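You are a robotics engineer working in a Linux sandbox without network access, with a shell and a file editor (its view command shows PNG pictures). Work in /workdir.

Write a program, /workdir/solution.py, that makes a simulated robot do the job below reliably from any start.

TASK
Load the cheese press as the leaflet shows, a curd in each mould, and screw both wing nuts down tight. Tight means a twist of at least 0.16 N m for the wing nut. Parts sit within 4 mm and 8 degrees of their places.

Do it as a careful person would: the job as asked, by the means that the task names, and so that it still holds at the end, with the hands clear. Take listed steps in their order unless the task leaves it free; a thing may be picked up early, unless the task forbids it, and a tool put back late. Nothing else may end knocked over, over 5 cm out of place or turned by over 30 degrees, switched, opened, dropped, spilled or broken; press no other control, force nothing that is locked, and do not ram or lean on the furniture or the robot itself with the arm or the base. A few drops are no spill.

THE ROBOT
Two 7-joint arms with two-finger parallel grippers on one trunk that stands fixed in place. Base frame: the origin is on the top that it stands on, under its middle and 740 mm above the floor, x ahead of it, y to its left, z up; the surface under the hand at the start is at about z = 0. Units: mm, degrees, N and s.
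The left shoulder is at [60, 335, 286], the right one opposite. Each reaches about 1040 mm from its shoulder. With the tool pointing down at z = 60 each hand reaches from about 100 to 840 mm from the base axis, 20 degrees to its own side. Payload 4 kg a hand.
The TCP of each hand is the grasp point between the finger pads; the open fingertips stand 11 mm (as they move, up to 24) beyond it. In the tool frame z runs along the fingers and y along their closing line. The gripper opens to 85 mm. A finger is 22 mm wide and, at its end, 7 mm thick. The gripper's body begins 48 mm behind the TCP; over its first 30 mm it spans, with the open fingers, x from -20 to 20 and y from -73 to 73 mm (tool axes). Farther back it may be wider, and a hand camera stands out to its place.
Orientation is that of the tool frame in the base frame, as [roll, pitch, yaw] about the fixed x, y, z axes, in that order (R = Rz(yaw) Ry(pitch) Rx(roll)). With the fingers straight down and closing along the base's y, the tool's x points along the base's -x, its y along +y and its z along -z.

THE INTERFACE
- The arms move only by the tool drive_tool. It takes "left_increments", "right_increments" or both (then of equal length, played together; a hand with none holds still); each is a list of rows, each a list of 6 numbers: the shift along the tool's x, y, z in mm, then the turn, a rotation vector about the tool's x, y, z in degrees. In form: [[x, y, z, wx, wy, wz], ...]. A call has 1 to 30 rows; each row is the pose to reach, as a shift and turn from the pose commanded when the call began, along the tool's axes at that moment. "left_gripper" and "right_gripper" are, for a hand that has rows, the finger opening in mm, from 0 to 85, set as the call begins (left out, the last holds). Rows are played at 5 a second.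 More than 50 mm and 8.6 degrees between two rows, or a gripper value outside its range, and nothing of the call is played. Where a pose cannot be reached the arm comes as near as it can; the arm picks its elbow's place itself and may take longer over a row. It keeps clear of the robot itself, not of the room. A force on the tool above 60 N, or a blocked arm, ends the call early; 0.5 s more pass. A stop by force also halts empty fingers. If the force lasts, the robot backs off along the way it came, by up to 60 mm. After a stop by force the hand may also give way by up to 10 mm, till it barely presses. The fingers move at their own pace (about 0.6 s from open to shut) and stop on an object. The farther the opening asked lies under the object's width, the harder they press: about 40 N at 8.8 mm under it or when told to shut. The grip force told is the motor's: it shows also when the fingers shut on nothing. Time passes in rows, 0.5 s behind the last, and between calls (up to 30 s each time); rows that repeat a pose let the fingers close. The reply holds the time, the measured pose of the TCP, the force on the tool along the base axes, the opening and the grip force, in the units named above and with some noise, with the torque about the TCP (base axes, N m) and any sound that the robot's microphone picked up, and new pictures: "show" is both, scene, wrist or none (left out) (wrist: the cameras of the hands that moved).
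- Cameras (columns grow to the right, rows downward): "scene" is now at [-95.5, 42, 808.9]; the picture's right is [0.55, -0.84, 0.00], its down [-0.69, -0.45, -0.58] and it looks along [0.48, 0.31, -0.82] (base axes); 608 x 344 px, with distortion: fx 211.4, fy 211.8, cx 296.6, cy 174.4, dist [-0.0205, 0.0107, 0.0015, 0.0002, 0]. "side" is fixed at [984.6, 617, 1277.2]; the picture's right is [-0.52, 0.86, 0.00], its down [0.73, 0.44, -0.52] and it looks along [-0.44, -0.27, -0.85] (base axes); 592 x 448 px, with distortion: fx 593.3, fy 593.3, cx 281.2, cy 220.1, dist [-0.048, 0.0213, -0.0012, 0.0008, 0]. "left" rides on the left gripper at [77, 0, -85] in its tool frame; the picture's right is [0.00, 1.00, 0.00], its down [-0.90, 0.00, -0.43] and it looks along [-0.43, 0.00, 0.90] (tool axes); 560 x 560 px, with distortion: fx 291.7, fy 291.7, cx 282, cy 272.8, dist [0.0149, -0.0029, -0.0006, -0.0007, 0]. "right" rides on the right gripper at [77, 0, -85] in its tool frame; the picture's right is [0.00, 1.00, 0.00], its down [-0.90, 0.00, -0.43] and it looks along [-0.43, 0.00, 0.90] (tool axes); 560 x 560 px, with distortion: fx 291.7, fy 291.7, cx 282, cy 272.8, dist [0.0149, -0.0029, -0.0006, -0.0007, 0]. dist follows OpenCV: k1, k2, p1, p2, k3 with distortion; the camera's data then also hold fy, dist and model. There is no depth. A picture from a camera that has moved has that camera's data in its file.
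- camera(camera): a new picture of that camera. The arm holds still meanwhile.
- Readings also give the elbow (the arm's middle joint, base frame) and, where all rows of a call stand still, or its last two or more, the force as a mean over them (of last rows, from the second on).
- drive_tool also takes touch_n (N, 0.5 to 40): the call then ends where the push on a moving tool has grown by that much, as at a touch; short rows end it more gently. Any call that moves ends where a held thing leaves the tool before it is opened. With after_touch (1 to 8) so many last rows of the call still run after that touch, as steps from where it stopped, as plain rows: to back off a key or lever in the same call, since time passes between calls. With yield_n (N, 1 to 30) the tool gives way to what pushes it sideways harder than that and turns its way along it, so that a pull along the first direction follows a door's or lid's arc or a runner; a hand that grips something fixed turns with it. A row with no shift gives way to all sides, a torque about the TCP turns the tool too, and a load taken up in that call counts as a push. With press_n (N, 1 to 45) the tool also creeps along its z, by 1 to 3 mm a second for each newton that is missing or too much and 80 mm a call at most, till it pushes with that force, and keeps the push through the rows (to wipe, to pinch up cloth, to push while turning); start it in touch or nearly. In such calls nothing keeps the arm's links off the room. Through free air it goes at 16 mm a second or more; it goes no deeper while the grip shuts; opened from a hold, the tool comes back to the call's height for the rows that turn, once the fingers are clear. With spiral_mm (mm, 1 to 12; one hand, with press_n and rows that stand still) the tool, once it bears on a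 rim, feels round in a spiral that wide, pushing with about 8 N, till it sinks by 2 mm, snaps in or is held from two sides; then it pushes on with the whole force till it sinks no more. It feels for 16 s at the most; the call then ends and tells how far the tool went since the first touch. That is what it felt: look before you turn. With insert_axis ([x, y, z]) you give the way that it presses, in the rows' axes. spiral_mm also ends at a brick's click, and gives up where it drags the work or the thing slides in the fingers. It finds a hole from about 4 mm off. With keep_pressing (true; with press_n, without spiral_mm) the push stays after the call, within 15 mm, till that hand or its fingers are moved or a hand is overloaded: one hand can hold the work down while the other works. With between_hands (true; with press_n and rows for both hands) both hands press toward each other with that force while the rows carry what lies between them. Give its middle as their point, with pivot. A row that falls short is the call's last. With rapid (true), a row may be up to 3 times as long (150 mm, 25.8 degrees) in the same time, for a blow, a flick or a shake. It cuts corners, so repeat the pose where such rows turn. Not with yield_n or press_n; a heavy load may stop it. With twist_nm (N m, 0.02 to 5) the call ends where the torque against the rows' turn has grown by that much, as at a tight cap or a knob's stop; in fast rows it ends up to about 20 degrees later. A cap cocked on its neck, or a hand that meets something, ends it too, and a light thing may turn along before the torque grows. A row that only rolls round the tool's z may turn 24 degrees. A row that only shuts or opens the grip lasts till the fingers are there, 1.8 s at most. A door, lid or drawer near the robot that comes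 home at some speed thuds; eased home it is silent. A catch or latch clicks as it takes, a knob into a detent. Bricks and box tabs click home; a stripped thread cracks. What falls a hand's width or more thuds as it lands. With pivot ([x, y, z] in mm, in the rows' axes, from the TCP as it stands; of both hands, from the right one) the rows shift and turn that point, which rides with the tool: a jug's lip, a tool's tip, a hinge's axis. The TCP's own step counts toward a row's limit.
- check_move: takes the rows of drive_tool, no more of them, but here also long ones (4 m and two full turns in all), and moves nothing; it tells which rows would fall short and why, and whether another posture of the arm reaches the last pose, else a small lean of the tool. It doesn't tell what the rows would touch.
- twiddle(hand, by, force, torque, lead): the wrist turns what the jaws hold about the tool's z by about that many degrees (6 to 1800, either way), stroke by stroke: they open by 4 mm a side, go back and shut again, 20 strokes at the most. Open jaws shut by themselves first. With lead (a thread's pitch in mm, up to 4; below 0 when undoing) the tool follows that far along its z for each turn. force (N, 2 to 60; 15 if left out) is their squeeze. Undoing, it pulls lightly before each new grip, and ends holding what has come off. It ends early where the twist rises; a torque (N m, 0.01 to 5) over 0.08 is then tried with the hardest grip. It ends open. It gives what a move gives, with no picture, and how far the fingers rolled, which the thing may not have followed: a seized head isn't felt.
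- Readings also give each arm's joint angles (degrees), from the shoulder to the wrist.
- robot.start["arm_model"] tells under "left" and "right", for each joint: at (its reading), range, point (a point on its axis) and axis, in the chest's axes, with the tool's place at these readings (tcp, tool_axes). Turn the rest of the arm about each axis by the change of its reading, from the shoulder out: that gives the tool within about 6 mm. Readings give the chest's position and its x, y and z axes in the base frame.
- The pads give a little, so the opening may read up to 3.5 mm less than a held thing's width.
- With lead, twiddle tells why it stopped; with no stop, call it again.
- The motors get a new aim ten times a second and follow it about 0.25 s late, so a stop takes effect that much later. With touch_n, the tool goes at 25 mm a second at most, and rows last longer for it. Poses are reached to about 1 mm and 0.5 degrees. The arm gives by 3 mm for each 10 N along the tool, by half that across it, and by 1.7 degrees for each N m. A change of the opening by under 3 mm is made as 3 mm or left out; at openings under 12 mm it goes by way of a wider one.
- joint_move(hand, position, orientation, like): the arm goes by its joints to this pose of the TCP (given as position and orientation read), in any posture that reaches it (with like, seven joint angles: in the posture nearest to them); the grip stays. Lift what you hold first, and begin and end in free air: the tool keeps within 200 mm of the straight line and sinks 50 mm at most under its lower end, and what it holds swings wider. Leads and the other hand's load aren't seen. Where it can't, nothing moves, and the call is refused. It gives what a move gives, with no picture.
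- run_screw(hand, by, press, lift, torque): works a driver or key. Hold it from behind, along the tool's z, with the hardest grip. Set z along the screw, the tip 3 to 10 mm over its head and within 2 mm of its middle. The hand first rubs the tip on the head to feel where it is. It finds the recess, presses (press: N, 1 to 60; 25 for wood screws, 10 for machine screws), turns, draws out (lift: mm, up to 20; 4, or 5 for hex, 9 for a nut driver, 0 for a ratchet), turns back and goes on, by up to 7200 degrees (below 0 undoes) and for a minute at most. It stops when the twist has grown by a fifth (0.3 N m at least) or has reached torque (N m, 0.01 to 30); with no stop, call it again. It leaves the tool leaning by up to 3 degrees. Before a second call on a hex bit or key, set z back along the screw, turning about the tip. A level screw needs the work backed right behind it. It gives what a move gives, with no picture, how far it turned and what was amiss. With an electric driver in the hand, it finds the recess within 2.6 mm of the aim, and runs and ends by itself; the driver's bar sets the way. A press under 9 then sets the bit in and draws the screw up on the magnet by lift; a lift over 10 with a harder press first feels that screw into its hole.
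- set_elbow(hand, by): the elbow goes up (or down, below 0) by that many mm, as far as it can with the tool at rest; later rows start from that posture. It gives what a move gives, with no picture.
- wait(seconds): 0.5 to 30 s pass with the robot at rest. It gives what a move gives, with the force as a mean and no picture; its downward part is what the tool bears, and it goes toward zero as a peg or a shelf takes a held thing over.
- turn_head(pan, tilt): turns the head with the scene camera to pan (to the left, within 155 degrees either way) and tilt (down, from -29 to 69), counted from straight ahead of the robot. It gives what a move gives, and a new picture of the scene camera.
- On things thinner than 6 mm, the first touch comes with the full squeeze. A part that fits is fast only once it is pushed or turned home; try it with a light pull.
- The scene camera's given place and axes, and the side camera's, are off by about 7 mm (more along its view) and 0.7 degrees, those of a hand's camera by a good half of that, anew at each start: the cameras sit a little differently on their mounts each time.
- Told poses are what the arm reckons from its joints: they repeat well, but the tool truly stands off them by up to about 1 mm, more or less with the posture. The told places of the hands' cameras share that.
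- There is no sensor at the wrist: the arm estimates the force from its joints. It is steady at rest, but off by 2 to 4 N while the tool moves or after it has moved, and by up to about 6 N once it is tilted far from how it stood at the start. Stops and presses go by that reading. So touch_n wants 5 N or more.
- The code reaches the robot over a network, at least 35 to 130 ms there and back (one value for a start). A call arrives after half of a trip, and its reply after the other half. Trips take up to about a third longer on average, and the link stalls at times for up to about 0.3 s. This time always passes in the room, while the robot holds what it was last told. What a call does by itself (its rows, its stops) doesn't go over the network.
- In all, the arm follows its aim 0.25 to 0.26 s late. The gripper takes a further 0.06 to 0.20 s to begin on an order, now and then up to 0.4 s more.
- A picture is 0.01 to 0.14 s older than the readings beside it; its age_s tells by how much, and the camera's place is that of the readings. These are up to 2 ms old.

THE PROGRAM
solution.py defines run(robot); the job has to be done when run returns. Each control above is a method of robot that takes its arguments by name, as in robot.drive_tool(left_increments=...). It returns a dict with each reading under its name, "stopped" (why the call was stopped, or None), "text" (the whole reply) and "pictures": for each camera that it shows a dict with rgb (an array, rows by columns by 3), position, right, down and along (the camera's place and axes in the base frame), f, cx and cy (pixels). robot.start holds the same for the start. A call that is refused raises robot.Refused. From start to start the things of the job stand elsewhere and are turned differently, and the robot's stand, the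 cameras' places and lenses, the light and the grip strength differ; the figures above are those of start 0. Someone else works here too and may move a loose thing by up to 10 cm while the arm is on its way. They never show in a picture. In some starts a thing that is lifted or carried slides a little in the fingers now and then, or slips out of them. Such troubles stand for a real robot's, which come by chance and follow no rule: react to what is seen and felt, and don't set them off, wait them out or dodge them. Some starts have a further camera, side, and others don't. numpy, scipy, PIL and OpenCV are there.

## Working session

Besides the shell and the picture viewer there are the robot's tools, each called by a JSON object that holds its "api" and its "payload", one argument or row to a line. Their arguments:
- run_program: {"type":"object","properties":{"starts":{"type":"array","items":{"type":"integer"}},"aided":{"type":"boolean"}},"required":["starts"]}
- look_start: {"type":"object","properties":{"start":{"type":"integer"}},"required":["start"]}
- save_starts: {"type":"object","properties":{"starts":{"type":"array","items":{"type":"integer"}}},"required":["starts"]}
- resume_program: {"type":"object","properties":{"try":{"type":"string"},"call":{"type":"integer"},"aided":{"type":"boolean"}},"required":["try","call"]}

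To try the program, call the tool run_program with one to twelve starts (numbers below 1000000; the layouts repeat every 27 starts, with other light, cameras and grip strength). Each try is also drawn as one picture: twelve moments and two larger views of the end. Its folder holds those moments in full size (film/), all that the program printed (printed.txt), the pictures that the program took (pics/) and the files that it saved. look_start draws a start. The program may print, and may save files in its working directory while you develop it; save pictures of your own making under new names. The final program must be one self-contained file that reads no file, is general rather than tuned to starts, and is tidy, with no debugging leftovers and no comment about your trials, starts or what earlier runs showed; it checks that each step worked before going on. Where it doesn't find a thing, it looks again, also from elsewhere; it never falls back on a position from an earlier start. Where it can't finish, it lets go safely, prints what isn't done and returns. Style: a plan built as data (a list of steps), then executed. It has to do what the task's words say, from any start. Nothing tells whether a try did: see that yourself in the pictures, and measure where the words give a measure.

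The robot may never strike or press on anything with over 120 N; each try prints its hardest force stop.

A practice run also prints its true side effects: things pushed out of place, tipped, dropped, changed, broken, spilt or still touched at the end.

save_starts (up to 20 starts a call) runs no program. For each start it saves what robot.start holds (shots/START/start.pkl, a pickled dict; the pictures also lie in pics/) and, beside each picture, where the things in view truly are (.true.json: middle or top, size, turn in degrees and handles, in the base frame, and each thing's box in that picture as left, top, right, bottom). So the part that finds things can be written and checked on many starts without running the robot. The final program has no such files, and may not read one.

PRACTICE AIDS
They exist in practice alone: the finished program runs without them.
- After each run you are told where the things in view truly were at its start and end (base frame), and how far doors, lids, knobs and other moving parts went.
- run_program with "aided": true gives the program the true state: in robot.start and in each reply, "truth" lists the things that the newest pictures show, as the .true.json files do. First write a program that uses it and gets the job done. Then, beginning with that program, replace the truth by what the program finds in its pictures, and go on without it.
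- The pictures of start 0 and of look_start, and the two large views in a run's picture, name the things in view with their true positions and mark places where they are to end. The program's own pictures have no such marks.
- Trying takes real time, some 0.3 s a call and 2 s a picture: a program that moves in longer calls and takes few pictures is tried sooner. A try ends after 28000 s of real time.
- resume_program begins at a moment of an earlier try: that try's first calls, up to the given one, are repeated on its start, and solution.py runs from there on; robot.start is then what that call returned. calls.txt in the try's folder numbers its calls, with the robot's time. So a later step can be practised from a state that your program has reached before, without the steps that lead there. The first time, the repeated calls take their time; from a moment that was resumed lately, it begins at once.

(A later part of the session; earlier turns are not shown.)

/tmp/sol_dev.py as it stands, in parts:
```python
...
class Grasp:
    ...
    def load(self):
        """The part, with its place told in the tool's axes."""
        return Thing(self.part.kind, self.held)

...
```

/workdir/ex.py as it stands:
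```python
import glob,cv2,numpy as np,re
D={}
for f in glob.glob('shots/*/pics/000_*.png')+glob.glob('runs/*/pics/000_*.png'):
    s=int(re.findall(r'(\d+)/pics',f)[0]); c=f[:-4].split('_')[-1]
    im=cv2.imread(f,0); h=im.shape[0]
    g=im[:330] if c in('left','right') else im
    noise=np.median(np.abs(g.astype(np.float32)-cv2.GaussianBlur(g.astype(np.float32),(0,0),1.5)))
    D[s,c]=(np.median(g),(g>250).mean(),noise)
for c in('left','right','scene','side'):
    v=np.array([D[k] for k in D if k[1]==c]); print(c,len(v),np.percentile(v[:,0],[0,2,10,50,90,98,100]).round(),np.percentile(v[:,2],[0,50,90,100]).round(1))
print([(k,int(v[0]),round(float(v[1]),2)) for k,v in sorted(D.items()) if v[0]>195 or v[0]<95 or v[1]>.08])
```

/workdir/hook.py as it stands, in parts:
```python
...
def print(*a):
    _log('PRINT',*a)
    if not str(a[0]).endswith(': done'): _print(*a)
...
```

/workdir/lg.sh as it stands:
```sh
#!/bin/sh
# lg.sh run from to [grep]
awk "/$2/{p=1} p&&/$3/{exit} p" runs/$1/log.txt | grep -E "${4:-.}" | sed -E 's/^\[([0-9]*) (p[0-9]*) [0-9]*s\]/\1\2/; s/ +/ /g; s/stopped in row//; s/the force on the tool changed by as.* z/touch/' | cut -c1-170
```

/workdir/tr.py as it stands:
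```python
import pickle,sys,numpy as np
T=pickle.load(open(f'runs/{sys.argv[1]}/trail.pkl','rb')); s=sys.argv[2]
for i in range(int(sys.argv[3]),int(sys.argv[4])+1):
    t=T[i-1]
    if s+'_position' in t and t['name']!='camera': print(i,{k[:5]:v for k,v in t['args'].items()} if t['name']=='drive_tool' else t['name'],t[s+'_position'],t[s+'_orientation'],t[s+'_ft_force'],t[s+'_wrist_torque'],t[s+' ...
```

{"api": "run_program", "payload": {
  "starts": [87,73,76,77,79,68,69,70],
  "aided": true
}}

```text
start 87: the program ran to its end; ended at 1150 s after 699 calls; force stops 0; side effects: none; picture: runs/032_start87/film.png
truly, at the start (base frame, mm): cheese press base middle [318.0, -13.0, 109.0], turned -91.0 degrees; whey tray middle [282.0, 394.0, 10.0], turned -95.0 degrees; pressing bar middle [150.0, -352.0, 10.0], turned 89.0 degrees; cheese mould middle [584.0, 213.0, 35.0], turned 169.0 degrees; fresh curd middle [540.0, 79.0, 27.0], turned -25.0 degrees; cheese follower middle [406.0, 304.0, 22.0], turned -34.0 degrees; coil spring middle [218.0, -466.0, 20.0], turned 77.0 degrees; thick washer middle [340.0, -311.0, 12.0], turned 174.0 degrees; cheese mould middle [200.0, 188.0, 35.0], turned 10.0 degrees; fresh curd middle [446.0, 448.0, 27.0], turned 3.0 degrees; cheese follower middle [457.0, -10.0, 22.0], turned 33.0 degrees; coil spring middle [156.0, -169.0, 20.0], turned 113.0 degrees; thick washer middle [224.0, -183.0, 4.0], turned 159.0 degrees; wing nut middle [507.0, -81.0, 10.0], turned -177.0 degrees; wing nut middle [479.0, -158.0, 10.0], turned 145.0 degrees; slate board middle [495.0, 253.0, 4.0], turned -92.0 degrees
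truly, at the end (base frame, mm): cheese press base middle [319.0, -13.0, 109.0], turned -90.0 degrees; whey tray middle [319.0, -12.0, 45.0], turned -90.0 degrees; pressing bar middle [319.0, -13.0, 151.0], turned 90.0 degrees; cheese mould middle [319.0, -53.0, 74.0], turned 123.0 degrees; fresh curd middle [318.0, -53.0, 70.0], turned -51.0 degrees; cheese follower middle [319.0, 28.0, 119.0], turned -42.0 degrees; coil spring middle [320.0, 99.0, 181.0], turned -124.0 degrees; thick washer middle [319.0, 99.0, 205.0], turned -156.0 degrees; cheese mould middle [319.0, 28.0, 74.0], turned -11.0 degrees; fresh curd middle [319.0, 28.0, 70.0], turned -65.0 degrees; cheese follower middle [319.0, -53.0, 119.0], turned 42.0 degrees; coil spring middle [320.0, -124.0, 181.0], turned 126.0 degrees; thick washer middle [318.0, -125.0, 205.0], turned 170.0 degrees; wing nut middle [318.0, -125.0, 221.0], turned 114.0 degrees; wing nut middle [319.0, 99.0, 221.0], turned 133.0 degrees; leaflet middle [546.0, -445.0, 133.0], turned -95.0 degrees
The press is loaded and both wing nuts are tight.

start 73: the program ran to its end; ended at 1152 s after 707 calls; force stops 0; side effects: none; picture: runs/032_start73/film.png
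truly, at the start (base frame, mm): cheese press base middle [253.0, 247.0, 109.0], turned -77.0 degrees; whey tray middle [93.0, 548.0, 10.0], turned 31.0 degrees; pressing bar middle [253.0, -71.0, 10.0], turned -78.0 degrees; cheese mould middle [318.0, 739.0, 35.0], turned -77.0 degrees; fresh curd middle [415.0, 384.0, 27.0], turned -109.0 degrees; cheese follower middle [271.0, 473.0, 22.0], turned 153.0 degrees; coil spring middle [153.0, 64.0, 20.0], turned -10.0 degrees; thick washer middle [418.0, 99.0, 4.0], turned 141.0 degrees; cheese mould middle [30.0, 224.0, 35.0], turned -74.0 degrees; fresh curd middle [384.0, 665.0, 27.0], turned 146.0 degrees; cheese follower middle [391.0, 246.0, 22.0], turned 80.0 degrees; coil spring middle [124.0, 101.0, 20.0], turned -23.0 degrees; thick washer middle [308.0, -74.0, 10.0], turned -3.0 degrees; wing nut middle [446.0, 17.0, 10.0], turned -151.0 degrees; wing nut middle [91.0, -71.0, 10.0], turned 95.0 degrees; peg board middle [334.0, -44.0, 12.0], turned -78.0 degrees
truly, at the end (base frame, mm): cheese press base middle [249.0, 247.0, 109.0], turned -78.0 degrees; whey tray middle [249.0, 247.0, 45.0], turned -78.0 degrees; pressing bar middle [248.0, 247.0, 151.0], turned -78.0 degrees; cheese mould middle [240.0, 286.0, 74.0], turned -143.0 degrees; fresh curd middle [240.0, 287.0, 70.0], turned -125.0 degrees; cheese follower middle [258.0, 208.0, 119.0], turned 89.0 degrees; coil spring middle [271.0, 137.0, 181.0], turned -29.0 degrees; thick washer middle [272.0, 136.0, 205.0], turned 157.0 degrees; cheese mould middle [259.0, 208.0, 74.0], turned 38.0 degrees; fresh curd middle [258.0, 208.0, 70.0], turned 77.0 degrees; cheese follower middle [240.0, 286.0, 119.0], turned 94.0 degrees; coil spring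 middle [226.0, 355.0, 181.0], turned -56.0 degrees; thick washer middle [226.0, 356.0, 205.0], turned 60.0 degrees; wing nut middle [227.0, 356.0, 221.0], turned -102.0 degrees; wing nut middle [272.0, 137.0, 221.0], turned 46.0 degrees; slate board middle [364.0, 558.0, 4.0], turned -83.0 degrees
fit the first follower: the right arm fell short by 6 mm
The press is loaded and both wing nuts are tight.

start 76: the program ran to its end; ended at 1240 s after 693 calls; force stops 0; side effects: none; picture: runs/032_start76/film.png
truly, at the start (base frame, mm): cheese press base middle [248.0, -103.0, 109.0], turned -83.0 degrees; whey tray middle [212.0, 154.0, 10.0], turned -168.0 degrees; pressing bar middle [324.0, -476.0, 10.0], turned 99.0 degrees; cheese mould middle [237.0, 276.0, 35.0], turned 148.0 degrees; fresh curd middle [478.0, 322.0, 27.0], turned -73.0 degrees; cheese follower middle [489.0, 55.0, 22.0], turned -165.0 degrees; coil spring middle [413.0, -163.0, 20.0], turned 122.0 degrees; thick washer middle [413.0, -396.0, 12.0], turned 148.0 degrees; cheese mould middle [364.0, 352.0, 35.0], turned 84.0 degrees; fresh curd middle [580.0, 136.0, 27.0], turned -60.0 degrees; cheese follower middle [412.0, -11.0, 22.0], turned 68.0 degrees; coil spring middle [509.0, -571.0, 20.0], turned 86.0 degrees; thick washer middle [366.0, -284.0, 4.0], turned 71.0 degrees; wing nut middle [488.0, -229.0, 10.0], turned -111.0 degrees; wing nut middle [210.0, -341.0, 10.0], turned 54.0 degrees; leaflet middle [678.0, -445.0, 133.0], turned -79.0 degrees
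truly, at the end (base frame, mm): cheese press base middle [246.0, -104.0, 109.0], turned -83.0 degrees; whey tray middle [246.0, -105.0, 45.0], turned 97.0 degrees; pressing bar middle [247.0, -104.0, 151.0], turned 97.0 degrees; cheese mould middle [241.0, -66.0, 74.0], turned 126.0 degrees; fresh curd middle [253.0, -146.0, 70.0], turned -140.0 degrees; cheese follower middle [252.0, -146.0, 119.0], turned -165.0 degrees; coil spring middle [261.0, -215.0, 181.0], turned 102.0 degrees; thick washer middle [233.0, 7.0, 205.0], turned -137.0 degrees; cheese mould middle [252.0, -146.0, 74.0], turned 55.0 degrees; fresh curd middle [240.0, -67.0, 70.0], turned -103.0 degrees; cheese follower middle [241.0, -66.0, 119.0], turned 48.0 degrees; coil spring middle [233.0, 6.0, 181.0], turned -180.0 degrees; thick washer middle [261.0, -215.0, 205.0], turned 63.0 degrees; wing nut middle [260.0, -215.0, 221.0], turned 0.0 degrees; wing nut middle [233.0, 7.0, 221.0], turned 11.0 degrees; peg board middle [402.0, -429.0, 12.0], turned -69.0 degrees
The press is loaded and both wing nuts are tight.

start 77: the program ran to its end; ended at 1259 s after 759 calls; force stops 0; side effects: none; picture: runs/032_start77/film.png
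truly, at the start (base frame, mm): cheese press base middle [257.0, -141.0, 109.0], turned -68.0 degrees; whey tray middle [221.0, 122.0, 10.0], turned 46.0 degrees; pressing bar middle [247.0, -472.0, 10.0], turned -100.0 degrees; cheese mould middle [329.0, 363.0, 35.0], turned -68.0 degrees; fresh curd middle [560.0, 92.0, 27.0], turned 179.0 degrees; cheese follower middle [551.0, 207.0, 22.0], turned -118.0 degrees; coil spring middle [479.0, -320.0, 20.0], turned -81.0 degrees; thick washer middle [440.0, -248.0, 4.0], turned -150.0 degrees; cheese mould middle [247.0, 323.0, 35.0], turned 175.0 degrees; fresh curd middle [478.0, -81.0, 27.0], turned -83.0 degrees; cheese follower middle [591.0, -55.0, 22.0], turned 135.0 degrees; coil spring middle [316.0, -324.0, 20.0], turned 149.0 degrees; thick washer middle [508.0, -588.0, 4.0], turned 39.0 degrees; wing nut middle [458.0, -375.0, 10.0], turned 17.0 degrees; wing nut middle [477.0, -484.0, 10.0], turned -53.0 degrees; leaflet middle [657.0, -351.0, 133.0], turned -81.0 degrees
truly, at the end (base frame, mm): cheese press base middle [259.0, -141.0, 109.0], turned -69.0 degrees; whey tray middle [260.0, -141.0, 45.0], turned 112.0 degrees; pressing bar middle [260.0, -141.0, 151.0], turned -69.0 degrees; cheese mould middle [275.0, -178.0, 74.0], turned -74.0 degrees; cheese follower middle [245.0, -104.0, 119.0], turned -173.0 degrees; coil spring middle [300.0, -246.0, 181.0], turned -46.0 degrees; thick washer middle [299.0, -245.0, 205.0], turned 171.0 degrees; cheese mould middle [244.0, -104.0, 74.0], turned -178.0 degrees; fresh curd middle [275.0, -179.0, 70.0], turned -75.0 degrees; cheese follower middle [275.0, -178.0, 119.0], turned 143.0 degrees; coil spring middle [219.0, -37.0, 181.0], turned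 -151.0 degrees; thick washer middle [219.0, -36.0, 205.0], turned 125.0 degrees; wing nut middle [299.0, -245.0, 221.0], turned 86.0 degrees; wing nut middle [219.0, -36.0, 221.0], turned 6.0 degrees; peg board middle [397.0, -451.0, 12.0], turned -81.0 degrees
fit the second washer: the fingers did not get hold of it
The press is loaded and both wing nuts are tight.

start 79: the program ran to its end; ended at 1228 s after 740 calls; force stops 0; side effects: none; picture: runs/032_start79/film.png
truly, at the start (base frame, mm): cheese press base middle [316.0, 83.0, 109.0], turned 16.0 degrees; whey tray middle [215.0, 314.0, 10.0], turned -53.0 degrees; pressing bar middle [312.0, -327.0, 10.0], turned -81.0 degrees; cheese mould middle [255.0, 549.0, 35.0], turned -79.0 degrees; fresh curd middle [489.0, 396.0, 27.0], turned 135.0 degrees; cheese follower middle [504.0, 258.0, 22.0], turned -109.0 degrees; coil spring middle [456.0, -6.0, 20.0], turned 90.0 degrees; thick washer middle [400.0, -175.0, 4.0], turned 117.0 degrees; cheese mould middle [37.0, 154.0, 35.0], turned -27.0 degrees; fresh curd middle [374.0, 466.0, 27.0], turned 145.0 degrees; cheese follower middle [96.0, -41.0, 22.0], turned 96.0 degrees; coil spring middle [216.0, -53.0, 20.0], turned 133.0 degrees; thick washer middle [459.0, -307.0, 4.0], turned 63.0 degrees; wing nut middle [568.0, 31.0, 10.0], turned -156.0 degrees; wing nut middle [67.0, -187.0, 10.0], turned 42.0 degrees; slate board middle [364.0, 333.0, 4.0], turned -75.0 degrees
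truly, at the end (base frame, mm): cheese press base middle [316.0, 85.0, 109.0], turned 16.0 degrees; whey tray middle [316.0, 85.0, 45.0], turned 17.0 degrees; pressing bar middle [317.0, 85.0, 151.0], turned 16.0 degrees; cheese mould middle [354.0, 96.0, 74.0], turned -161.0 degrees; fresh curd middle [353.0, 94.0, 70.0], turned 90.0 degrees; cheese follower middle [353.0, 96.0, 119.0], turned -137.0 degrees; coil spring middle [424.0, 117.0, 181.0], turned 104.0 degrees; thick washer middle [209.0, 54.0, 205.0], turned 110.0 degrees; cheese mould middle [278.0, 73.0, 74.0], turned -54.0 degrees; fresh curd middle [278.0, 73.0, 70.0], turned 72.0 degrees; cheese follower middle [278.0, 73.0, 119.0], turned 86.0 degrees; coil spring middle [209.0, 53.0, 181.0], turned 139.0 degrees; thick washer middle [424.0, 117.0, 205.0], turned 120.0 degrees; wing nut middle [209.0, 54.0, 221.0], turned -171.0 degrees; wing nut middle [424.0, 117.0, 221.0], turned -137.0 degrees; slate board middle [364.0, 333.0, 4.0], turned -75.0 degrees
fit the first curd: it slipped out of the fingers
The press is loaded and both wing nuts are tight.

start 68: the program ran to its end; ended at 1449 s after 857 calls; force stops 0; side effects: none; picture: runs/032_start68/film.png
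truly, at the start (base frame, mm): cheese press base middle [265.0, -132.0, 109.0], turned -79.0 degrees; whey tray middle [86.0, 164.0, 10.0], turned 23.0 degrees; pressing bar middle [228.0, -554.0, 10.0], turned -100.0 degrees; cheese mould middle [218.0, 344.0, 35.0], turned -67.0 degrees; fresh curd middle [344.0, 308.0, 27.0], turned 95.0 degrees; cheese follower middle [497.0, -98.0, 22.0], turned 158.0 degrees; coil spring middle [297.0, -309.0, 20.0], turned -87.0 degrees; thick washer middle [433.0, -440.0, 4.0], turned 11.0 degrees; cheese mould middle [498.0, 23.0, 35.0], turned 23.0 degrees; fresh curd middle [291.0, 110.0, 27.0], turned -101.0 degrees; cheese follower middle [95.0, -63.0, 22.0], turned 72.0 degrees; coil spring middle [506.0, -602.0, 20.0], turned -84.0 degrees; thick washer middle [325.0, -537.0, 8.0], turned 129.0 degrees; wing nut middle [444.0, -525.0, 10.0], turned 108.0 degrees; wing nut middle [464.0, -362.0, 10.0], turned -118.0 degrees; leaflet middle [612.0, -363.0, 133.0], turned -81.0 degrees
truly, at the end (base frame, mm): cheese press base middle [266.0, -132.0, 109.0], turned -79.0 degrees; whey tray middle [267.0, -133.0, 45.0], turned 101.0 degrees; pressing bar middle [266.0, -131.0, 151.0], turned -79.0 degrees; cheese mould middle [258.0, -94.0, 74.0], turned -63.0 degrees; cheese follower middle [275.0, -172.0, 119.0], turned 144.0 degrees; coil spring middle [245.0, -21.0, 181.0], turned -33.0 degrees; thick washer middle [288.0, -242.0, 205.0], turned 48.0 degrees; cheese mould middle [274.0, -172.0, 74.0], turned -9.0 degrees; cheese follower middle [258.0, -93.0, 119.0], turned 121.0 degrees; coil spring middle [288.0, -241.0, 181.0], turned -36.0 degrees; thick washer middle [244.0, -22.0, 205.0], turned -145.0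 degrees; wing nut middle [244.0, -22.0, 221.0], turned -45.0 degrees; wing nut middle [288.0, -242.0, 221.0], turned 95.0 degrees; peg board middle [350.0, -453.0, 12.0], turned -79.0 degrees
fit the first follower: the follower is not where it was
fit the first follower: stopped in row 6 (right hand): the held thing left the tool; the commanded pose is now the measured one
fit the bar: stopped in row 5 (right hand): the held thing left the tool; the commanded pose is now the measured one
fit the second washer: it lies otherwise than was thought
fit the first wing nut: it slipped out of the fingers
The press is loaded and both wing nuts are tight.

start 69: the program ran to its end; ended at 1183 s after 704 calls; force stops 0; side effects: none; picture: runs/032_start69/film.png
truly, at the start (base frame, mm): cheese press base middle [333.0, -115.0, 109.0], turned -84.0 degrees; whey tray middle [118.0, 147.0, 10.0], turned 93.0 degrees; pressing bar middle [304.0, -446.0, 10.0], turned 110.0 degrees; cheese mould middle [256.0, 321.0, 35.0], turned 8.0 degrees; fresh curd middle [467.0, 390.0, 27.0], turned -104.0 degrees; cheese follower middle [453.0, -6.0, 22.0], turned 84.0 degrees; coil spring middle [458.0, -344.0, 20.0], turned 8.0 degrees; thick washer middle [173.0, -444.0, 4.0], turned 75.0 degrees; cheese mould middle [358.0, 140.0, 35.0], turned -115.0 degrees; fresh curd middle [612.0, 57.0, 27.0], turned -44.0 degrees; cheese follower middle [477.0, -84.0, 22.0], turned -109.0 degrees; coil spring middle [509.0, -194.0, 20.0], turned -113.0 degrees; thick washer middle [418.0, -535.0, 11.0], turned -42.0 degrees; wing nut middle [166.0, -197.0, 10.0], turned 106.0 degrees; wing nut middle [520.0, -408.0, 10.0], turned -19.0 degrees; leaflet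 middle [671.0, -344.0, 133.0], turned -83.0 degrees
truly, at the end (base frame, mm): cheese press base middle [335.0, -114.0, 109.0], turned -86.0 degrees; whey tray middle [335.0, -113.0, 45.0], turned 94.0 degrees; pressing bar middle [335.0, -114.0, 151.0], turned 94.0 degrees; cheese mould middle [332.0, -74.0, 74.0], turned -3.0 degrees; fresh curd middle [331.0, -75.0, 70.0], turned -170.0 degrees; cheese follower middle [332.0, -74.0, 119.0], turned 69.0 degrees; coil spring middle [327.0, -3.0, 181.0], turned 60.0 degrees; thick washer middle [327.0, -3.0, 205.0], turned 106.0 degrees; cheese mould middle [338.0, -153.0, 74.0], turned -141.0 degrees; fresh curd middle [338.0, -153.0, 70.0], turned -76.0 degrees; cheese follower middle [338.0, -153.0, 119.0], turned -108.0 degrees; coil spring middle [343.0, -226.0, 181.0], turned -110.0 degrees; thick washer middle [342.0, -226.0, 205.0], turned 18.0 degrees; wing nut middle [327.0, -2.0, 221.0], turned -62.0 degrees; wing nut middle [342.0, -226.0, 221.0], turned 88.0 degrees; peg board middle [399.0, -429.0, 12.0], turned -83.0 degrees
The press is loaded and both wing nuts are tight.

start 70: the program ran to its end; ended at 1123 s after 661 calls; force stops 0; side effects: none; picture: runs/032_start70/film.png
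truly, at the start (base frame, mm): cheese press base middle [338.0, 130.0, 109.0], turned -104.0 degrees; whey tray middle [336.0, 411.0, 10.0], turned -3.0 degrees; pressing bar middle [215.0, -190.0, 10.0], turned -103.0 degrees; cheese mould middle [430.0, 526.0, 35.0], turned 103.0 degrees; fresh curd middle [530.0, 139.0, 27.0], turned -88.0 degrees; cheese follower middle [511.0, 433.0, 22.0], turned -153.0 degrees; coil spring middle [465.0, 46.0, 20.0], turned -149.0 degrees; thick washer middle [158.0, 65.0, 4.0], turned 157.0 degrees; cheese mould middle [265.0, 574.0, 35.0], turned -47.0 degrees; fresh curd middle [573.0, 301.0, 35.0], turned -145.0 degrees; cheese follower middle [187.0, 147.0, 22.0], turned 44.0 degrees; coil spring middle [552.0, 14.0, 20.0], turned -109.0 degrees; thick washer middle [94.0, -204.0, 4.0], turned -33.0 degrees; wing nut middle [409.0, -100.0, 10.0], turned 12.0 degrees; wing nut middle [335.0, -330.0, 10.0], turned -125.0 degrees; leaflet middle [559.0, -237.0, 133.0], turned -98.0 degrees
truly, at the end (base frame, mm): cheese press base middle [339.0, 130.0, 109.0], turned -104.0 degrees; whey tray middle [339.0, 129.0, 45.0], turned -104.0 degrees; pressing bar middle [339.0, 130.0, 151.0], turned -104.0 degrees; cheese mould middle [331.0, 90.0, 74.0], turned 33.0 degrees; fresh curd middle [332.0, 91.0, 70.0], turned -109.0 degrees; cheese follower middle [349.0, 168.0, 119.0], turned 168.0 degrees; coil spring middle [312.0, 20.0, 181.0], turned -143.0 degrees; thick washer middle [312.0, 21.0, 205.0], turned 132.0 degrees; cheese mould middle [349.0, 168.0, 74.0], turned -157.0 degrees; fresh curd middle [349.0, 168.0, 70.0], turned -171.0 degrees; cheese follower middle [331.0, 90.0, 119.0], turned 33.0 degrees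; coil spring middle [366.0, 238.0, 181.0], turned -83.0 degrees; thick washer middle [366.0, 238.0, 205.0], turned 53.0 degrees; wing nut middle [312.0, 21.0, 221.0], turned -59.0 degrees; wing nut middle [365.0, 238.0, 221.0], turned 50.0 degrees
The press is loaded and both wing nuts are tight.
```

```bash
cd /workdir; ls runs/032_start73 runs/032_start73/film | head -40 | tr '\n' ' '; cat > bm.py <<'EOF'
import pickle,sys,numpy as np
for r in sys.argv[1:]:
    S=pickle.load(open(r+'/states.pkl','rb')); last=None; out=[]
    for x in S:
        b=[t for t in x['truth'] if t['name']=='cheese press base']
        if not b: continue
        p=np.r_[b[0]['centre'][:2],b[0]['yaw']]
        if last is not None and (np.abs(p-last[0]).max()>0.6): out.append(f"{x['step']}@{last[1]}-{x['call']} {np.round(p-last[0],1)}")
        last=(p,x['call'])
    print(r[5:],*out,sep=' | ')
EOF
python3 bm.py runs/032* runs/024*
```

```text
runs/032_start73: calls.txt film film.png log.txt pics printed.txt solution.py states.pkl trail.pkl  runs/032_start73/film: 00_0s.png 01_36s.png 02_77s.png 03_142s.png 04_202s.png 05_281s.png 06_391s.png 07_538s.png 08_743s.png 09_873s.png 10_1022s.png 11_1152s.png 032_start68 | second wing nut@636-708 [1. 0. 0.]
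032_start69 | first wing nut@474-487 [1. 0. 0.] | second wing nut@487-559 [ 2.  1. -1.]
032_start70 | second wing nut@581-595 [1. 0. 1.]
032_start73 | second wing nut@596-610 [-4.  0. -1.]
032_start76 | bar@285-297 [-1. -1.  0.] | first wing nut@475-490 [-1.  0.  0.]
032_start77 | first wing nut@507-523 [-1.  0.  0.] | first wing nut@525-538 [ 3.  0. -1.]
032_start79 | first wing nut@507-521 [0. 1. 0.] | second wing nut@659-673 [0. 1. 0.]
032_start87 | first wing nut@489-501 [1. 0. 1.]
024_start44 | bar@318-336 [-1.  0.  1.] | bar@368-379 [ 0.  1. -1.] | bar@379-391 [-1.  0.  1.] | bar@407-420 [ 1. -1. -1.] | second wing nut@769-785 [0. 1. 1.]
024_start45 | bar@368-390 [-2. -2. -1.] | bar@431-452 [ 0. -2.  0.] | bar@468-482 [0. 0. 1.] | bar@482-495 [ 0.  0. -1.] | first wing nut@740-755 [0. 0. 1.]
024_start46
024_start47 | first wing nut@440-455 [-1.  0.  0.]
024_start48
024_start51 | first wing nut@545-556 [-1.  0.  0.]
024_start53 | bar@428-454 [-2.  2.  0.]
024_start60
```

View /workdir/runs/032_start73/film.png

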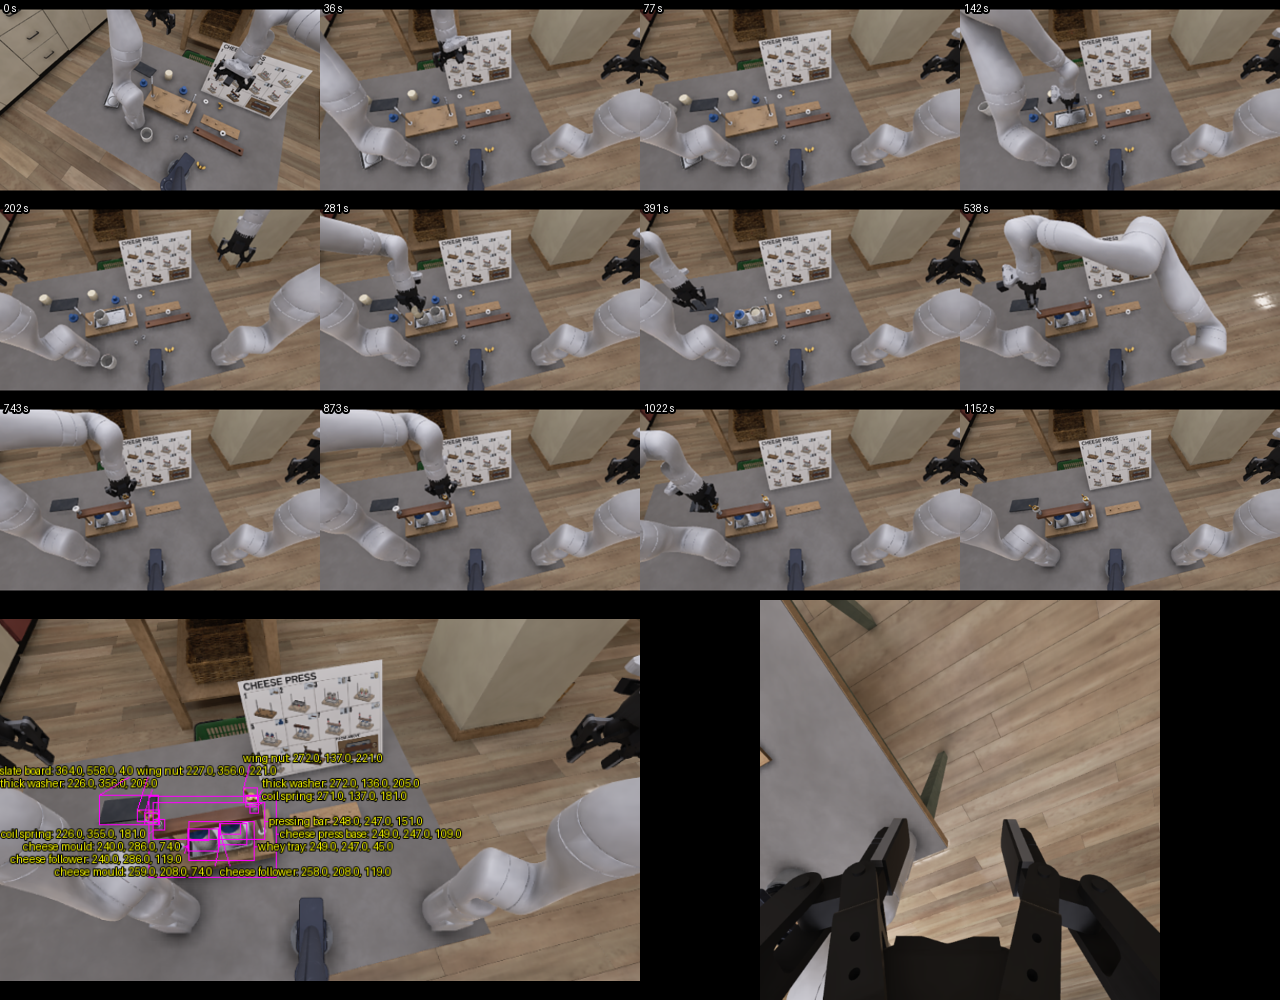

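```bash
cd /workdir && python3 tr.py 032_start73 left 594 612 | cut -c1-200; grep -E "^\[(59[4-9]|60[0-9]|61[0-5]) " runs/032_start73/log.txt | grep -E "hold|press|seated" | cut -c1-170; python3 tr.py 032_start77 left 523 540 | cut -c1-200 | head -3;  python3 tr.py 032_start77 right 523 540 | cut -c1-200; grep -E "^\[(50[5-9]|5[1-3][0-9]) " runs/032_start77/log.txt | grep -E "hold|press|seated|thread" | cut -c1-170
```

```text
594 {} [326.8, 328.3, 169.3] [-179.8, 0.2, 68.8] [0.3, 0.4, -1.4] [-0.03, 0.3, -0.17] 18.8 
595 {} [227.6, 356.0, 268.6] [-179.6, -0.1, 123.0] [0.1, 1.0, -0.9] [-0.12, 0.1, -0.24] 18.8 
597 {'touch': 7.0} [227.2, 356.1, 247.9] [-179.9, 0.1, 122.9] [-0.1, 0.1, -1.5] [-0.09, 0.1, -0.16] 18.8 
598 {} [227.3, 356.1, 248.1] [-179.9, 0.1, 122.9] [-0.1, 0.1, -1.6] [-0.09, 0.1, -0.16] 18.8 
599 {} [227.3, 356.1, 248.0] [-179.9, 0.1, 122.9] [-0.1, 0.0, -1.6] [-0.08, 0.1, -0.17] 18.8 
600 {} [226.3, 355.3, 247.0] [179.8, -0.3, 122.9] [0.8, 1.3, -1.1] [-0.31, 0.32, -0.11] 18.8 
601 {'touch': 5} [228.1, 355.7, 242.2] [179.6, -0.3, 122.9] [2.4, -0.5, -0.4] [-0.05, 0.08, -0.1] 19.2 6 (
602 {'touch': 5} [228.1, 355.7, 242.2] [179.7, -0.2, 123.2] [-0.3, -0.3, -0.4] [-0.09, 0.01, -0.07] 19.2 3 (
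603 {'press': 5} [227.8, 356.4, 241.2] [179.4, -0.2, -41.7] [0.6, 3.6, 5.7] [0.08, 0.03, -0.18] 19.2 
604 {'press': 5} [227.8, 356.2, 240.7] [179.7, -0.3, -146.5] [2.5, 3.6, 4.7] [-0.03, -0.07, 0.01] 19.2 
605 {} [227.8, 356.2, 240.7] [179.7, -0.3, -146.6] [3.2, 2.8, -0.6] [-0.03, -0.08, 0.02] 19.2 
606 {} [226.6, 356.0, 240.8] [179.6, -0.5, -146.6] [1.3, 1.6, -9.5] [0.07, -0.04, -0.07] 19.2 
607 {} [226.6, 356.0, 240.8] [179.5, -0.5, -146.6] [0.3, 2.8, -1.5] [0.11, -0.02, -0.08] 19.2 
608 {'left_': 28.0} [226.8, 355.0, 240.7] [179.9, -0.8, -146.6] [0.7, -0.4, -1.2] [0.02, 0.18, -0.07] 28.1 
609 {} [227.1, 355.7, 280.4] [179.9, -0.8, -146.6] [-0.3, 0.2, -1.3] [0.07, 0.32, -0.17] 28.4 
611 {'left_': 62.0} [224.9, 355.2, 239.8] [-179.9, -0.3, -146.6] [0.0, 2.0, -0.2] [-0.37, 0.3, 0.08] 62.4 
612 {} [225.3, 355.0, 240.1] [179.7, 0.4, 13.9] [0.2, 1.2, 0.5] [-0.23, 0.16, -0.14] 62.4 
[596 p77 959s]  hold 0.58 0.58 0.57 0.00 d [-0.1 -0.1  0. ] rot [ 0. -0.  0.] err [-0.6 -0.1  0.1] ttilt 0 dyaw 0.0
[596 p77 959s]  press True 0.89/5.13 0.90/5.07 press base d [ 0.  -0.2] err [-0.3 -0.3  0. ] ttilt 0 dyaw 0.3
[610 p78 981s]  press True 0.56/2.19 0.91/5.16 press base d [-4.5 -0.3] err [-0.8 -0.7  0. ] ttilt 0 dyaw -0.2
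[610 p78 981s]  seated 1 0.73 [0.8 0.  0. ] err [-0.8 -0.  -0. ] ttilt 0 dyaw -0.1
524 {} [279.1, 548.9, 350.0] [179.9, 0.0, 15.0] [-0.5, 1.0, 0.4] [-0.17, -0.01, -0.02] 37.1 
526 {'touch': 7.0} [279.1, 548.9, 350.0] [179.9, 0.0, 15.0] [-0.4, 1.0, 0.4] [-0.17, -0.01, -0.01] 37.1 
527 {} [279.1, 548.8, 350.0] [179.9, 0.0, 15.0] [-0.4, 1.1, 0.4] [-0.18, 0.0, -0.02] 37.1 
524 {} [300.4, -245.6, 265.2] [-179.5, -7.6, 131.8] [0.3, 0.1, -1.0] [0.11, 0.06, 0.22] 19.0 
526 {'touch': 7.0} [299.7, -245.3, 245.4] [-179.5, -7.6, 131.9] [0.8, 0.1, -0.3] [-0.02, 0.11, 0.23] 19.0 
527 {} [299.8, -245.4, 246.2] [-179.6, -7.6, 132.4] [-0.4, -1.6, -1.1] [0.23, -0.04, 0.13] 19.0 
528 {} [299.8, -245.5, 247.1] [179.7, -7.6, 132.5] [-0.2, -0.7, -1.6] [0.04, 0.0, 0.11] 19.0 
529 {'touch': 5} [300.0, -246.5, 240.1] [179.8, -7.5, 132.5] [0.8, -2.5, -1.7] [0.05, 0.11, 0.15] 18.7 7 (
530 {'touch': 5} [300.1, -246.4, 240.0] [-179.9, -7.6, 132.0] [-1.0, -3.7, 0.5] [0.06, 0.04, 0.2] 18.7 
531 {'press': 5} [297.9, -244.1, 239.0] [179.6, -7.7, -32.7] [-4.5, -6.6, 4.4] [-0.09, 0.05, 0.09] 19.0 
532 {'press': 5} [300.1, -244.2, 238.4] [179.9, -7.9, -137.7] [-3.7, -1.8, 7.8] [-0.13, 0.02, -0.06] 19.0 
533 {} [300.2, -244.2, 238.5] [179.9, -7.9, -137.7] [-2.7, -1.3, 2.6] [-0.13, -0.02, -0.06] 19.0 
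534 {} [300.2, -244.2, 238.5] [179.8, -7.9, -137.7] [-2.7, 0.3, -6.0] [-0.1, -0.01, -0.05] 19.0 
535 {} [300.2, -244.2, 238.5] [179.8, -7.9, -137.8] [-4.4, -0.2, 2.0] [-0.11, 0.04, -0.06] 19.0 
536 {'right': 28.0} [300.1, -244.2, 238.5] [179.9, -7.8, -137.8] [-0.3, -0.6, -0.9] [0.01, -0.07, -0.08] 28.6 
537 {} [300.7, -243.5, 280.4] [179.9, -7.8, -137.8] [0.6, 0.5, -1.7] [0.0, 0.06, -0.03] 28.6 
539 {'right': 62.0} [299.0, -244.9, 239.2] [179.9, -0.1, -137.9] [-0.4, -0.1, -0.8] [0.02, -0.12, 0.06] 62.6 
540 {} [298.8, -244.7, 238.9] [-179.9, 0.2, 22.3] [1.1, -0.3, -0.5] [0.16, 0.09, 0.32] 62.6 
[507 p82 789s]  hold 0.41 0.25 0.45 0.00 d [-0.3  0.4  0. ] rot [-0.  0.  0.] err [-0.2  0.8 -0.5] ttilt 1 dyaw -0.5
[507 p82 789s]  press True 0.82/5.22 0.82/5.17 press base d [0.5 0.1] err [ 0.9 -0.   0. ] ttilt 0 dyaw 0.3
[521 p82 819s]  thread False [ 299.6 -245.5  246.9] [-0.1, -0.6, -0.5]
[523 p83 820s]  hold 0.35 0.40 0.39 0.51 d [-0.5  0.3 -0.1] rot [-0.  -7.6 -0. ] err [ 0.3  0.1 -1.6] ttilt 1 dyaw -0.6
[523 p83 820s]  press True 0.80/4.90 0.80/4.80 press base d [-0.4  0.1] err [1.5 0.1 0. ] ttilt 0 dyaw 0.3
[525 p84 822s]  hold 0.43 0.38 0.30 0.47 d [0.  0.1 0. ] rot [ 0.  0. -0.] err [ 0.2  0.6 -1.2] ttilt 7 dyaw -0.1
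[525 p84 822s]  press True 0.91/5.17 0.88/4.96 press base d [-0.6  0.1] err [1.  0.2 0. ] ttilt 0 dyaw 0.5
[535 p84 842s]  thread True [ 300.2 -244.2  238.5] [-4.4, -0.2, 2.0]
[538 p85 845s]  press True 0.86/5.28 0.87/5.35 press base d [1.6 0.6] err [-0.4  0.8  0. ] ttilt 0 dyaw 0.9
[538 p85 845s]  seated 1 0.59 [-1.3 -0.8 -0. ] err [-0.9  0.1  0. ] ttilt 0 dyaw -0.5
```

```bash
cd /workdir && ./lg.sh 032_start73 "fit the first follower" "fit the second follower" | head -12; ./lg.sh 032_start77 "fit the second washer" "fit the first wing" | head -12;  grep -c "OFFER failed" runs/032*/log.txt | tr '\n' ' '
```

```text
192p37 ===== fit the first follower
192p37 plan right [390.2 246.1 22. ] tilt 0 hl [78.9 12. ] final hl [93.8 12. ] 0.30
201p38 refine follower 0.67 [ 0.3 -0.4 0. ] tilt 0.00 err [-0.4 -0.3 0. ] ttilt 0
202p38 PRINT fit the first follower: the right arm fell short by 6 mm
202p38 ===== fit the first follower
202p38 plan right [390.5 245.7 22. ] tilt 0 hl [93.5 12. ] final hl [107.8 12. ] 0.30
206p39 refine follower 0.69 [0.2 0. 0. ] tilt 0.00 err [-0.3 -0.2 0. ] ttilt 0
208p40 refine follower 0.79 [ 0.2 0. -0. ] tilt 0.00 err [-0.1 -0.2 0. ] ttilt 0
215p40 picked w 23.20 F 26.90 strain 23.48
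219p41 hold 0.62 0.71 0.61 0.00 d [-0.1 0.2 -0. ] rot [ 0. -0. -0.] err [ 0.2 0.2 -0.3] ttilt 0
219p41 press True 0.91/4.27 0.91/4.26 0.63/0.63 mould d [ 0.3 -0. ] err [ 0.3 -0.8 -0. ] ttilt 0
224p41 lower {'slowly': 10} 0.00 F [1.6, 0.0, 0.3]
393p68 ===== fit the second washer
393p68 plan right [ 507.5 -587.9 4. ] tilt 0 hl [ 1.5 -0. ] final hl [92.1 -0. ] 0.83
403p69 refine washer 0.89 [ 0. -0.1 -0. ] tilt 0.00 err [-0.5 -0. 0. ] ttilt 0
405p70 refine washer 0.90 [0.2 0.1 0. ] tilt 0.00 err [-0.3 0.1 0. ] ttilt 0
413p70 PRINT fit the second washer: the fingers did not get hold of it
430p73 search washer 3 160 (array([ 480.8, -665. , 3.6]), 2, np.float64(0.96), np.float64(0.78), 'err [-0.2 0. -0.4] ttilt 0')
430p73 ===== fit the second washer
430p73 plan right [ 480.8 -665. 3.6] tilt 2 hl [-59.8 1.8] final hl [38.8 -0. ] 0.91
434p74 refine washer 0.89 [-0.3 0.2 0.4] tilt 0.00 err [-0.5 0.2 0. ] ttilt 0
436p75 refine washer 0.89 [-0.4 -0.2 0. ] tilt 0.00 err [-0.9 0. 0. ] ttilt 0
445p75 picked w 27.90 F 18.30 strain 16.30
452p76 hold 0.65 0.67 0.43 0.00 d [-0.3 0.5 0. ] rot [ 0. -0. 0.] err [-0.4 -0.5 -0.4] ttilt 2
runs/032_start68/log.txt:0 runs/032_start69/log.txt:0 runs/032_start70/log.txt:0 runs/032_start73/log.txt:0 runs/032_start76/log.txt:0 runs/032_start77/log.txt:1 runs/032_start79/log.txt:0 runs/032_start87/log.txt:0 
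```

```bash
cd /workdir && python3 - <<'EOF'
import pickle
T=pickle.load(open('runs/032_start73/trail.pkl','rb'))
for i in range(196,216):
    t=T[i-1]
    if 'right_position' in t and t['name']!='camera': print(i,t['name'][:6],t['right_position'],t['right_ft_force'],t['right_joint angles'],t['right_elbow'],t['stopped'],t.get('text','')[:100])
EOF
python3 tr.py 032_start77 right 404 413 | cut -c1-160; sed -n 200,204p runs/032_start73/calls.txt | cut -c1-300
```

```text
197 drive_ [466.5, -422.1, 308.5] [1.0, 0.1, -0.3] [-12.0, 13.0, 2.6, 91.4, -2.2, 72.4, 28.4] [152.0, -354.9, 696.1] None 
198 drive_ [554.2, -185.0, 258.0] [1.1, 0.2, -0.3] [9.2, 26.2, -8.4, 82.4, 1.4, 65.3, 22.5] [243.1, -306.0, 664.0] None 
199 drive_ [510.1, 66.9, 208.0] [1.2, 0.4, 0.6] [31.7, 38.6, -14.5, 71.8, 6.7, 61.5, 16.8] [285.1, -197.9, 615.9] None 
200 drive_ [393.0, 242.6, 162.4] [2.1, 0.8, -0.6] [49.9, 48.6, -17.3, 62.1, 10.5, 60.0, 14.0] [266.8, -92.9, 566.1] None 
202 drive_ [394.3, 241.2, 97.1] [3.4, 0.6, 0.9] [49.8, 52.5, -16.4, 66.8, 11.4, 51.4, 13.6] [279.0, -80.1, 544.0] None 
205 drive_ [390.3, 243.4, 166.8] [1.4, -0.1, 2.3] [46.7, 49.6, -22.5, 60.7, 11.7, 61.9, 28.8] [283.1, -102.3, 560.1] None 
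207 drive_ [390.4, 243.7, 102.1] [3.4, 1.2, 0.7] [46.7, 53.5, -21.5, 65.3, 12.7, 53.6, 28.4] [294.9, -89.1, 537.6] None 
209 drive_ [390.8, 244.3, 76.5] [1.6, 0.4, -1.1] [46.8, 55.4, -21.1, 66.3, 13.2, 50.6, 28.3] [300.3, -81.9, 526.9] None 
210 drive_ [390.8, 243.2, 76.7] [1.6, 1.0, -0.3] [46.7, 55.3, -21.1, 66.6, 13.2, 50.5, 28.3] [300.0, -83.2, 527.1] None 
211 drive_ [390.5, 243.2, 76.5] [1.2, -0.1, -0.7] [47.1, 55.5, -20.9, 65.9, 13.2, 51.3, 28.2] [300.1, -81.0, 526.2] None 
212 drive_ [391.7, 243.5, 76.8] [1.7, 0.4, -0.8] [47.0, 55.5, -20.9, 65.8, 13.2, 51.4, 28.3] [300.1, -81.0, 526.2] None 
213 drive_ [391.5, 243.7, 46.3] [0.5, 0.1, -0.6] [47.2, 57.9, -20.4, 66.9, 13.8, 48.1, 28.2] [305.9, -73.9, 512.1] None 
214 drive_ [391.0, 243.6, 46.3] [-0.4, 0.6, -0.3] [46.9, 57.6, -20.6, 67.6, 13.7, 47.2, 28.3] [305.8, -75.0, 513.1] None 
215 drive_ [391.0, 243.7, 46.4] [-0.4, 0.5, -0.1] [46.9, 57.6, -20.6, 67.6, 13.7, 47.2, 28.3] [305.8, -75.0, 513.1] None 
404 {} [506.9, -589.5, 81.9] [-179.9, -0.6, 1.0] [0.2, 1.2, 0.2] [-0.14, 0.06, 0.04] 43.2 
406 {} [507.6, -589.9, 41.6] [-179.8, -0.5, 1.0] [-0.3, 0.1, -0.4] [0.13, 0.01, 0.18] 43.2 
407 {} [507.6, -587.9, 40.4] [179.8, 0.0, 1.5] [-0.2, -1.4, -1.7] [0.3, 0.03, 0.2] 43.2 
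408 {} [507.7, -587.6, 40.9] [-179.8, 0.0, 1.5] [1.1, 0.3, 0.0] [0.14, 0.21, 0.25] 43.2 
409 {} [507.6, -587.7, 39.5] [-179.8, 0.0, 1.5] [1.3, 1.4, -0.3] [-0.05, 0.3, 0.27] 43.2 
410 {'touch': 7.0} [507.8, -587.8, 24.7] [179.7, 0.0, 1.5] [1.5, -0.4, -0.2] [0.25, 0.21, 0.15] 43.2 
411 {'right': 18.0} [507.7, -587.8, 24.7] [179.7, 0.0, 1.5] [1.4, -0.5, -0.2] [0.27, 0.19, 0.14] 18.0 
412 {'right': 43.0} [507.7, -587.9, 24.7] [179.7, 0.0, 1.5] [1.4, -0.5, -0.2] [0.26, 0.2, 0.15] 43.2 
413 {} [507.9, -588.1, 79.3] [179.6, 0.0, 1.5] [0.3, 0.2, -3.3] [-0.05, 0.06, 0.0] 42.8 
200 345.4 s drive_tool
201 345.5 s camera
202 347.1 s drive_tool
203 347.9 s check_move
204 348.0 s check_move
```

```bash
cd /workdir && python3 - <<'EOF'
import cv2,glob,numpy as np
from cam import hcat,vcat
fs=['shots/1000/pics/000_right.png','shots/1000/pics/000_left.png','runs/024_start60/pics/000_left.png','runs/024_start60/pics/000_right.png']
cv2.imwrite('v/a.png',np.hstack([cv2.resize(cv2.imread(f),(380,380),interpolation=cv2.INTER_AREA) for f in fs]))
print(sorted(glob.glob('runs/024_start60/pics/*.png')))
EOF
python3 ex.py
```

```text
['runs/024_start60/pics/000_left.png', 'runs/024_start60/pics/000_right.png', 'runs/024_start60/pics/000_scene.png', 'runs/024_start60/pics/000_side.png', 'runs/024_start60/pics/007_scene.png', 'runs/024_start60/pics/009_left.png']
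left 150 [ 98. 106. 115. 134. 153. 168. 254.] [0.5 0.9 1.5 1.7]
right 150 [ 64. 107. 119. 133. 153. 168. 192.] [0.6 1.  1.6 1.9]
scene 150 [ 96. 105. 110. 121. 134. 141. 147.] [1.  1.5 2.  2.2]
side 150 [ 98. 106. 110. 124. 138. 153. 163.] [0.9 1.3 2.  2.4]
[((60, 'left'), 254, 0.76), ((1000, 'right'), 64, 0.0)]
```

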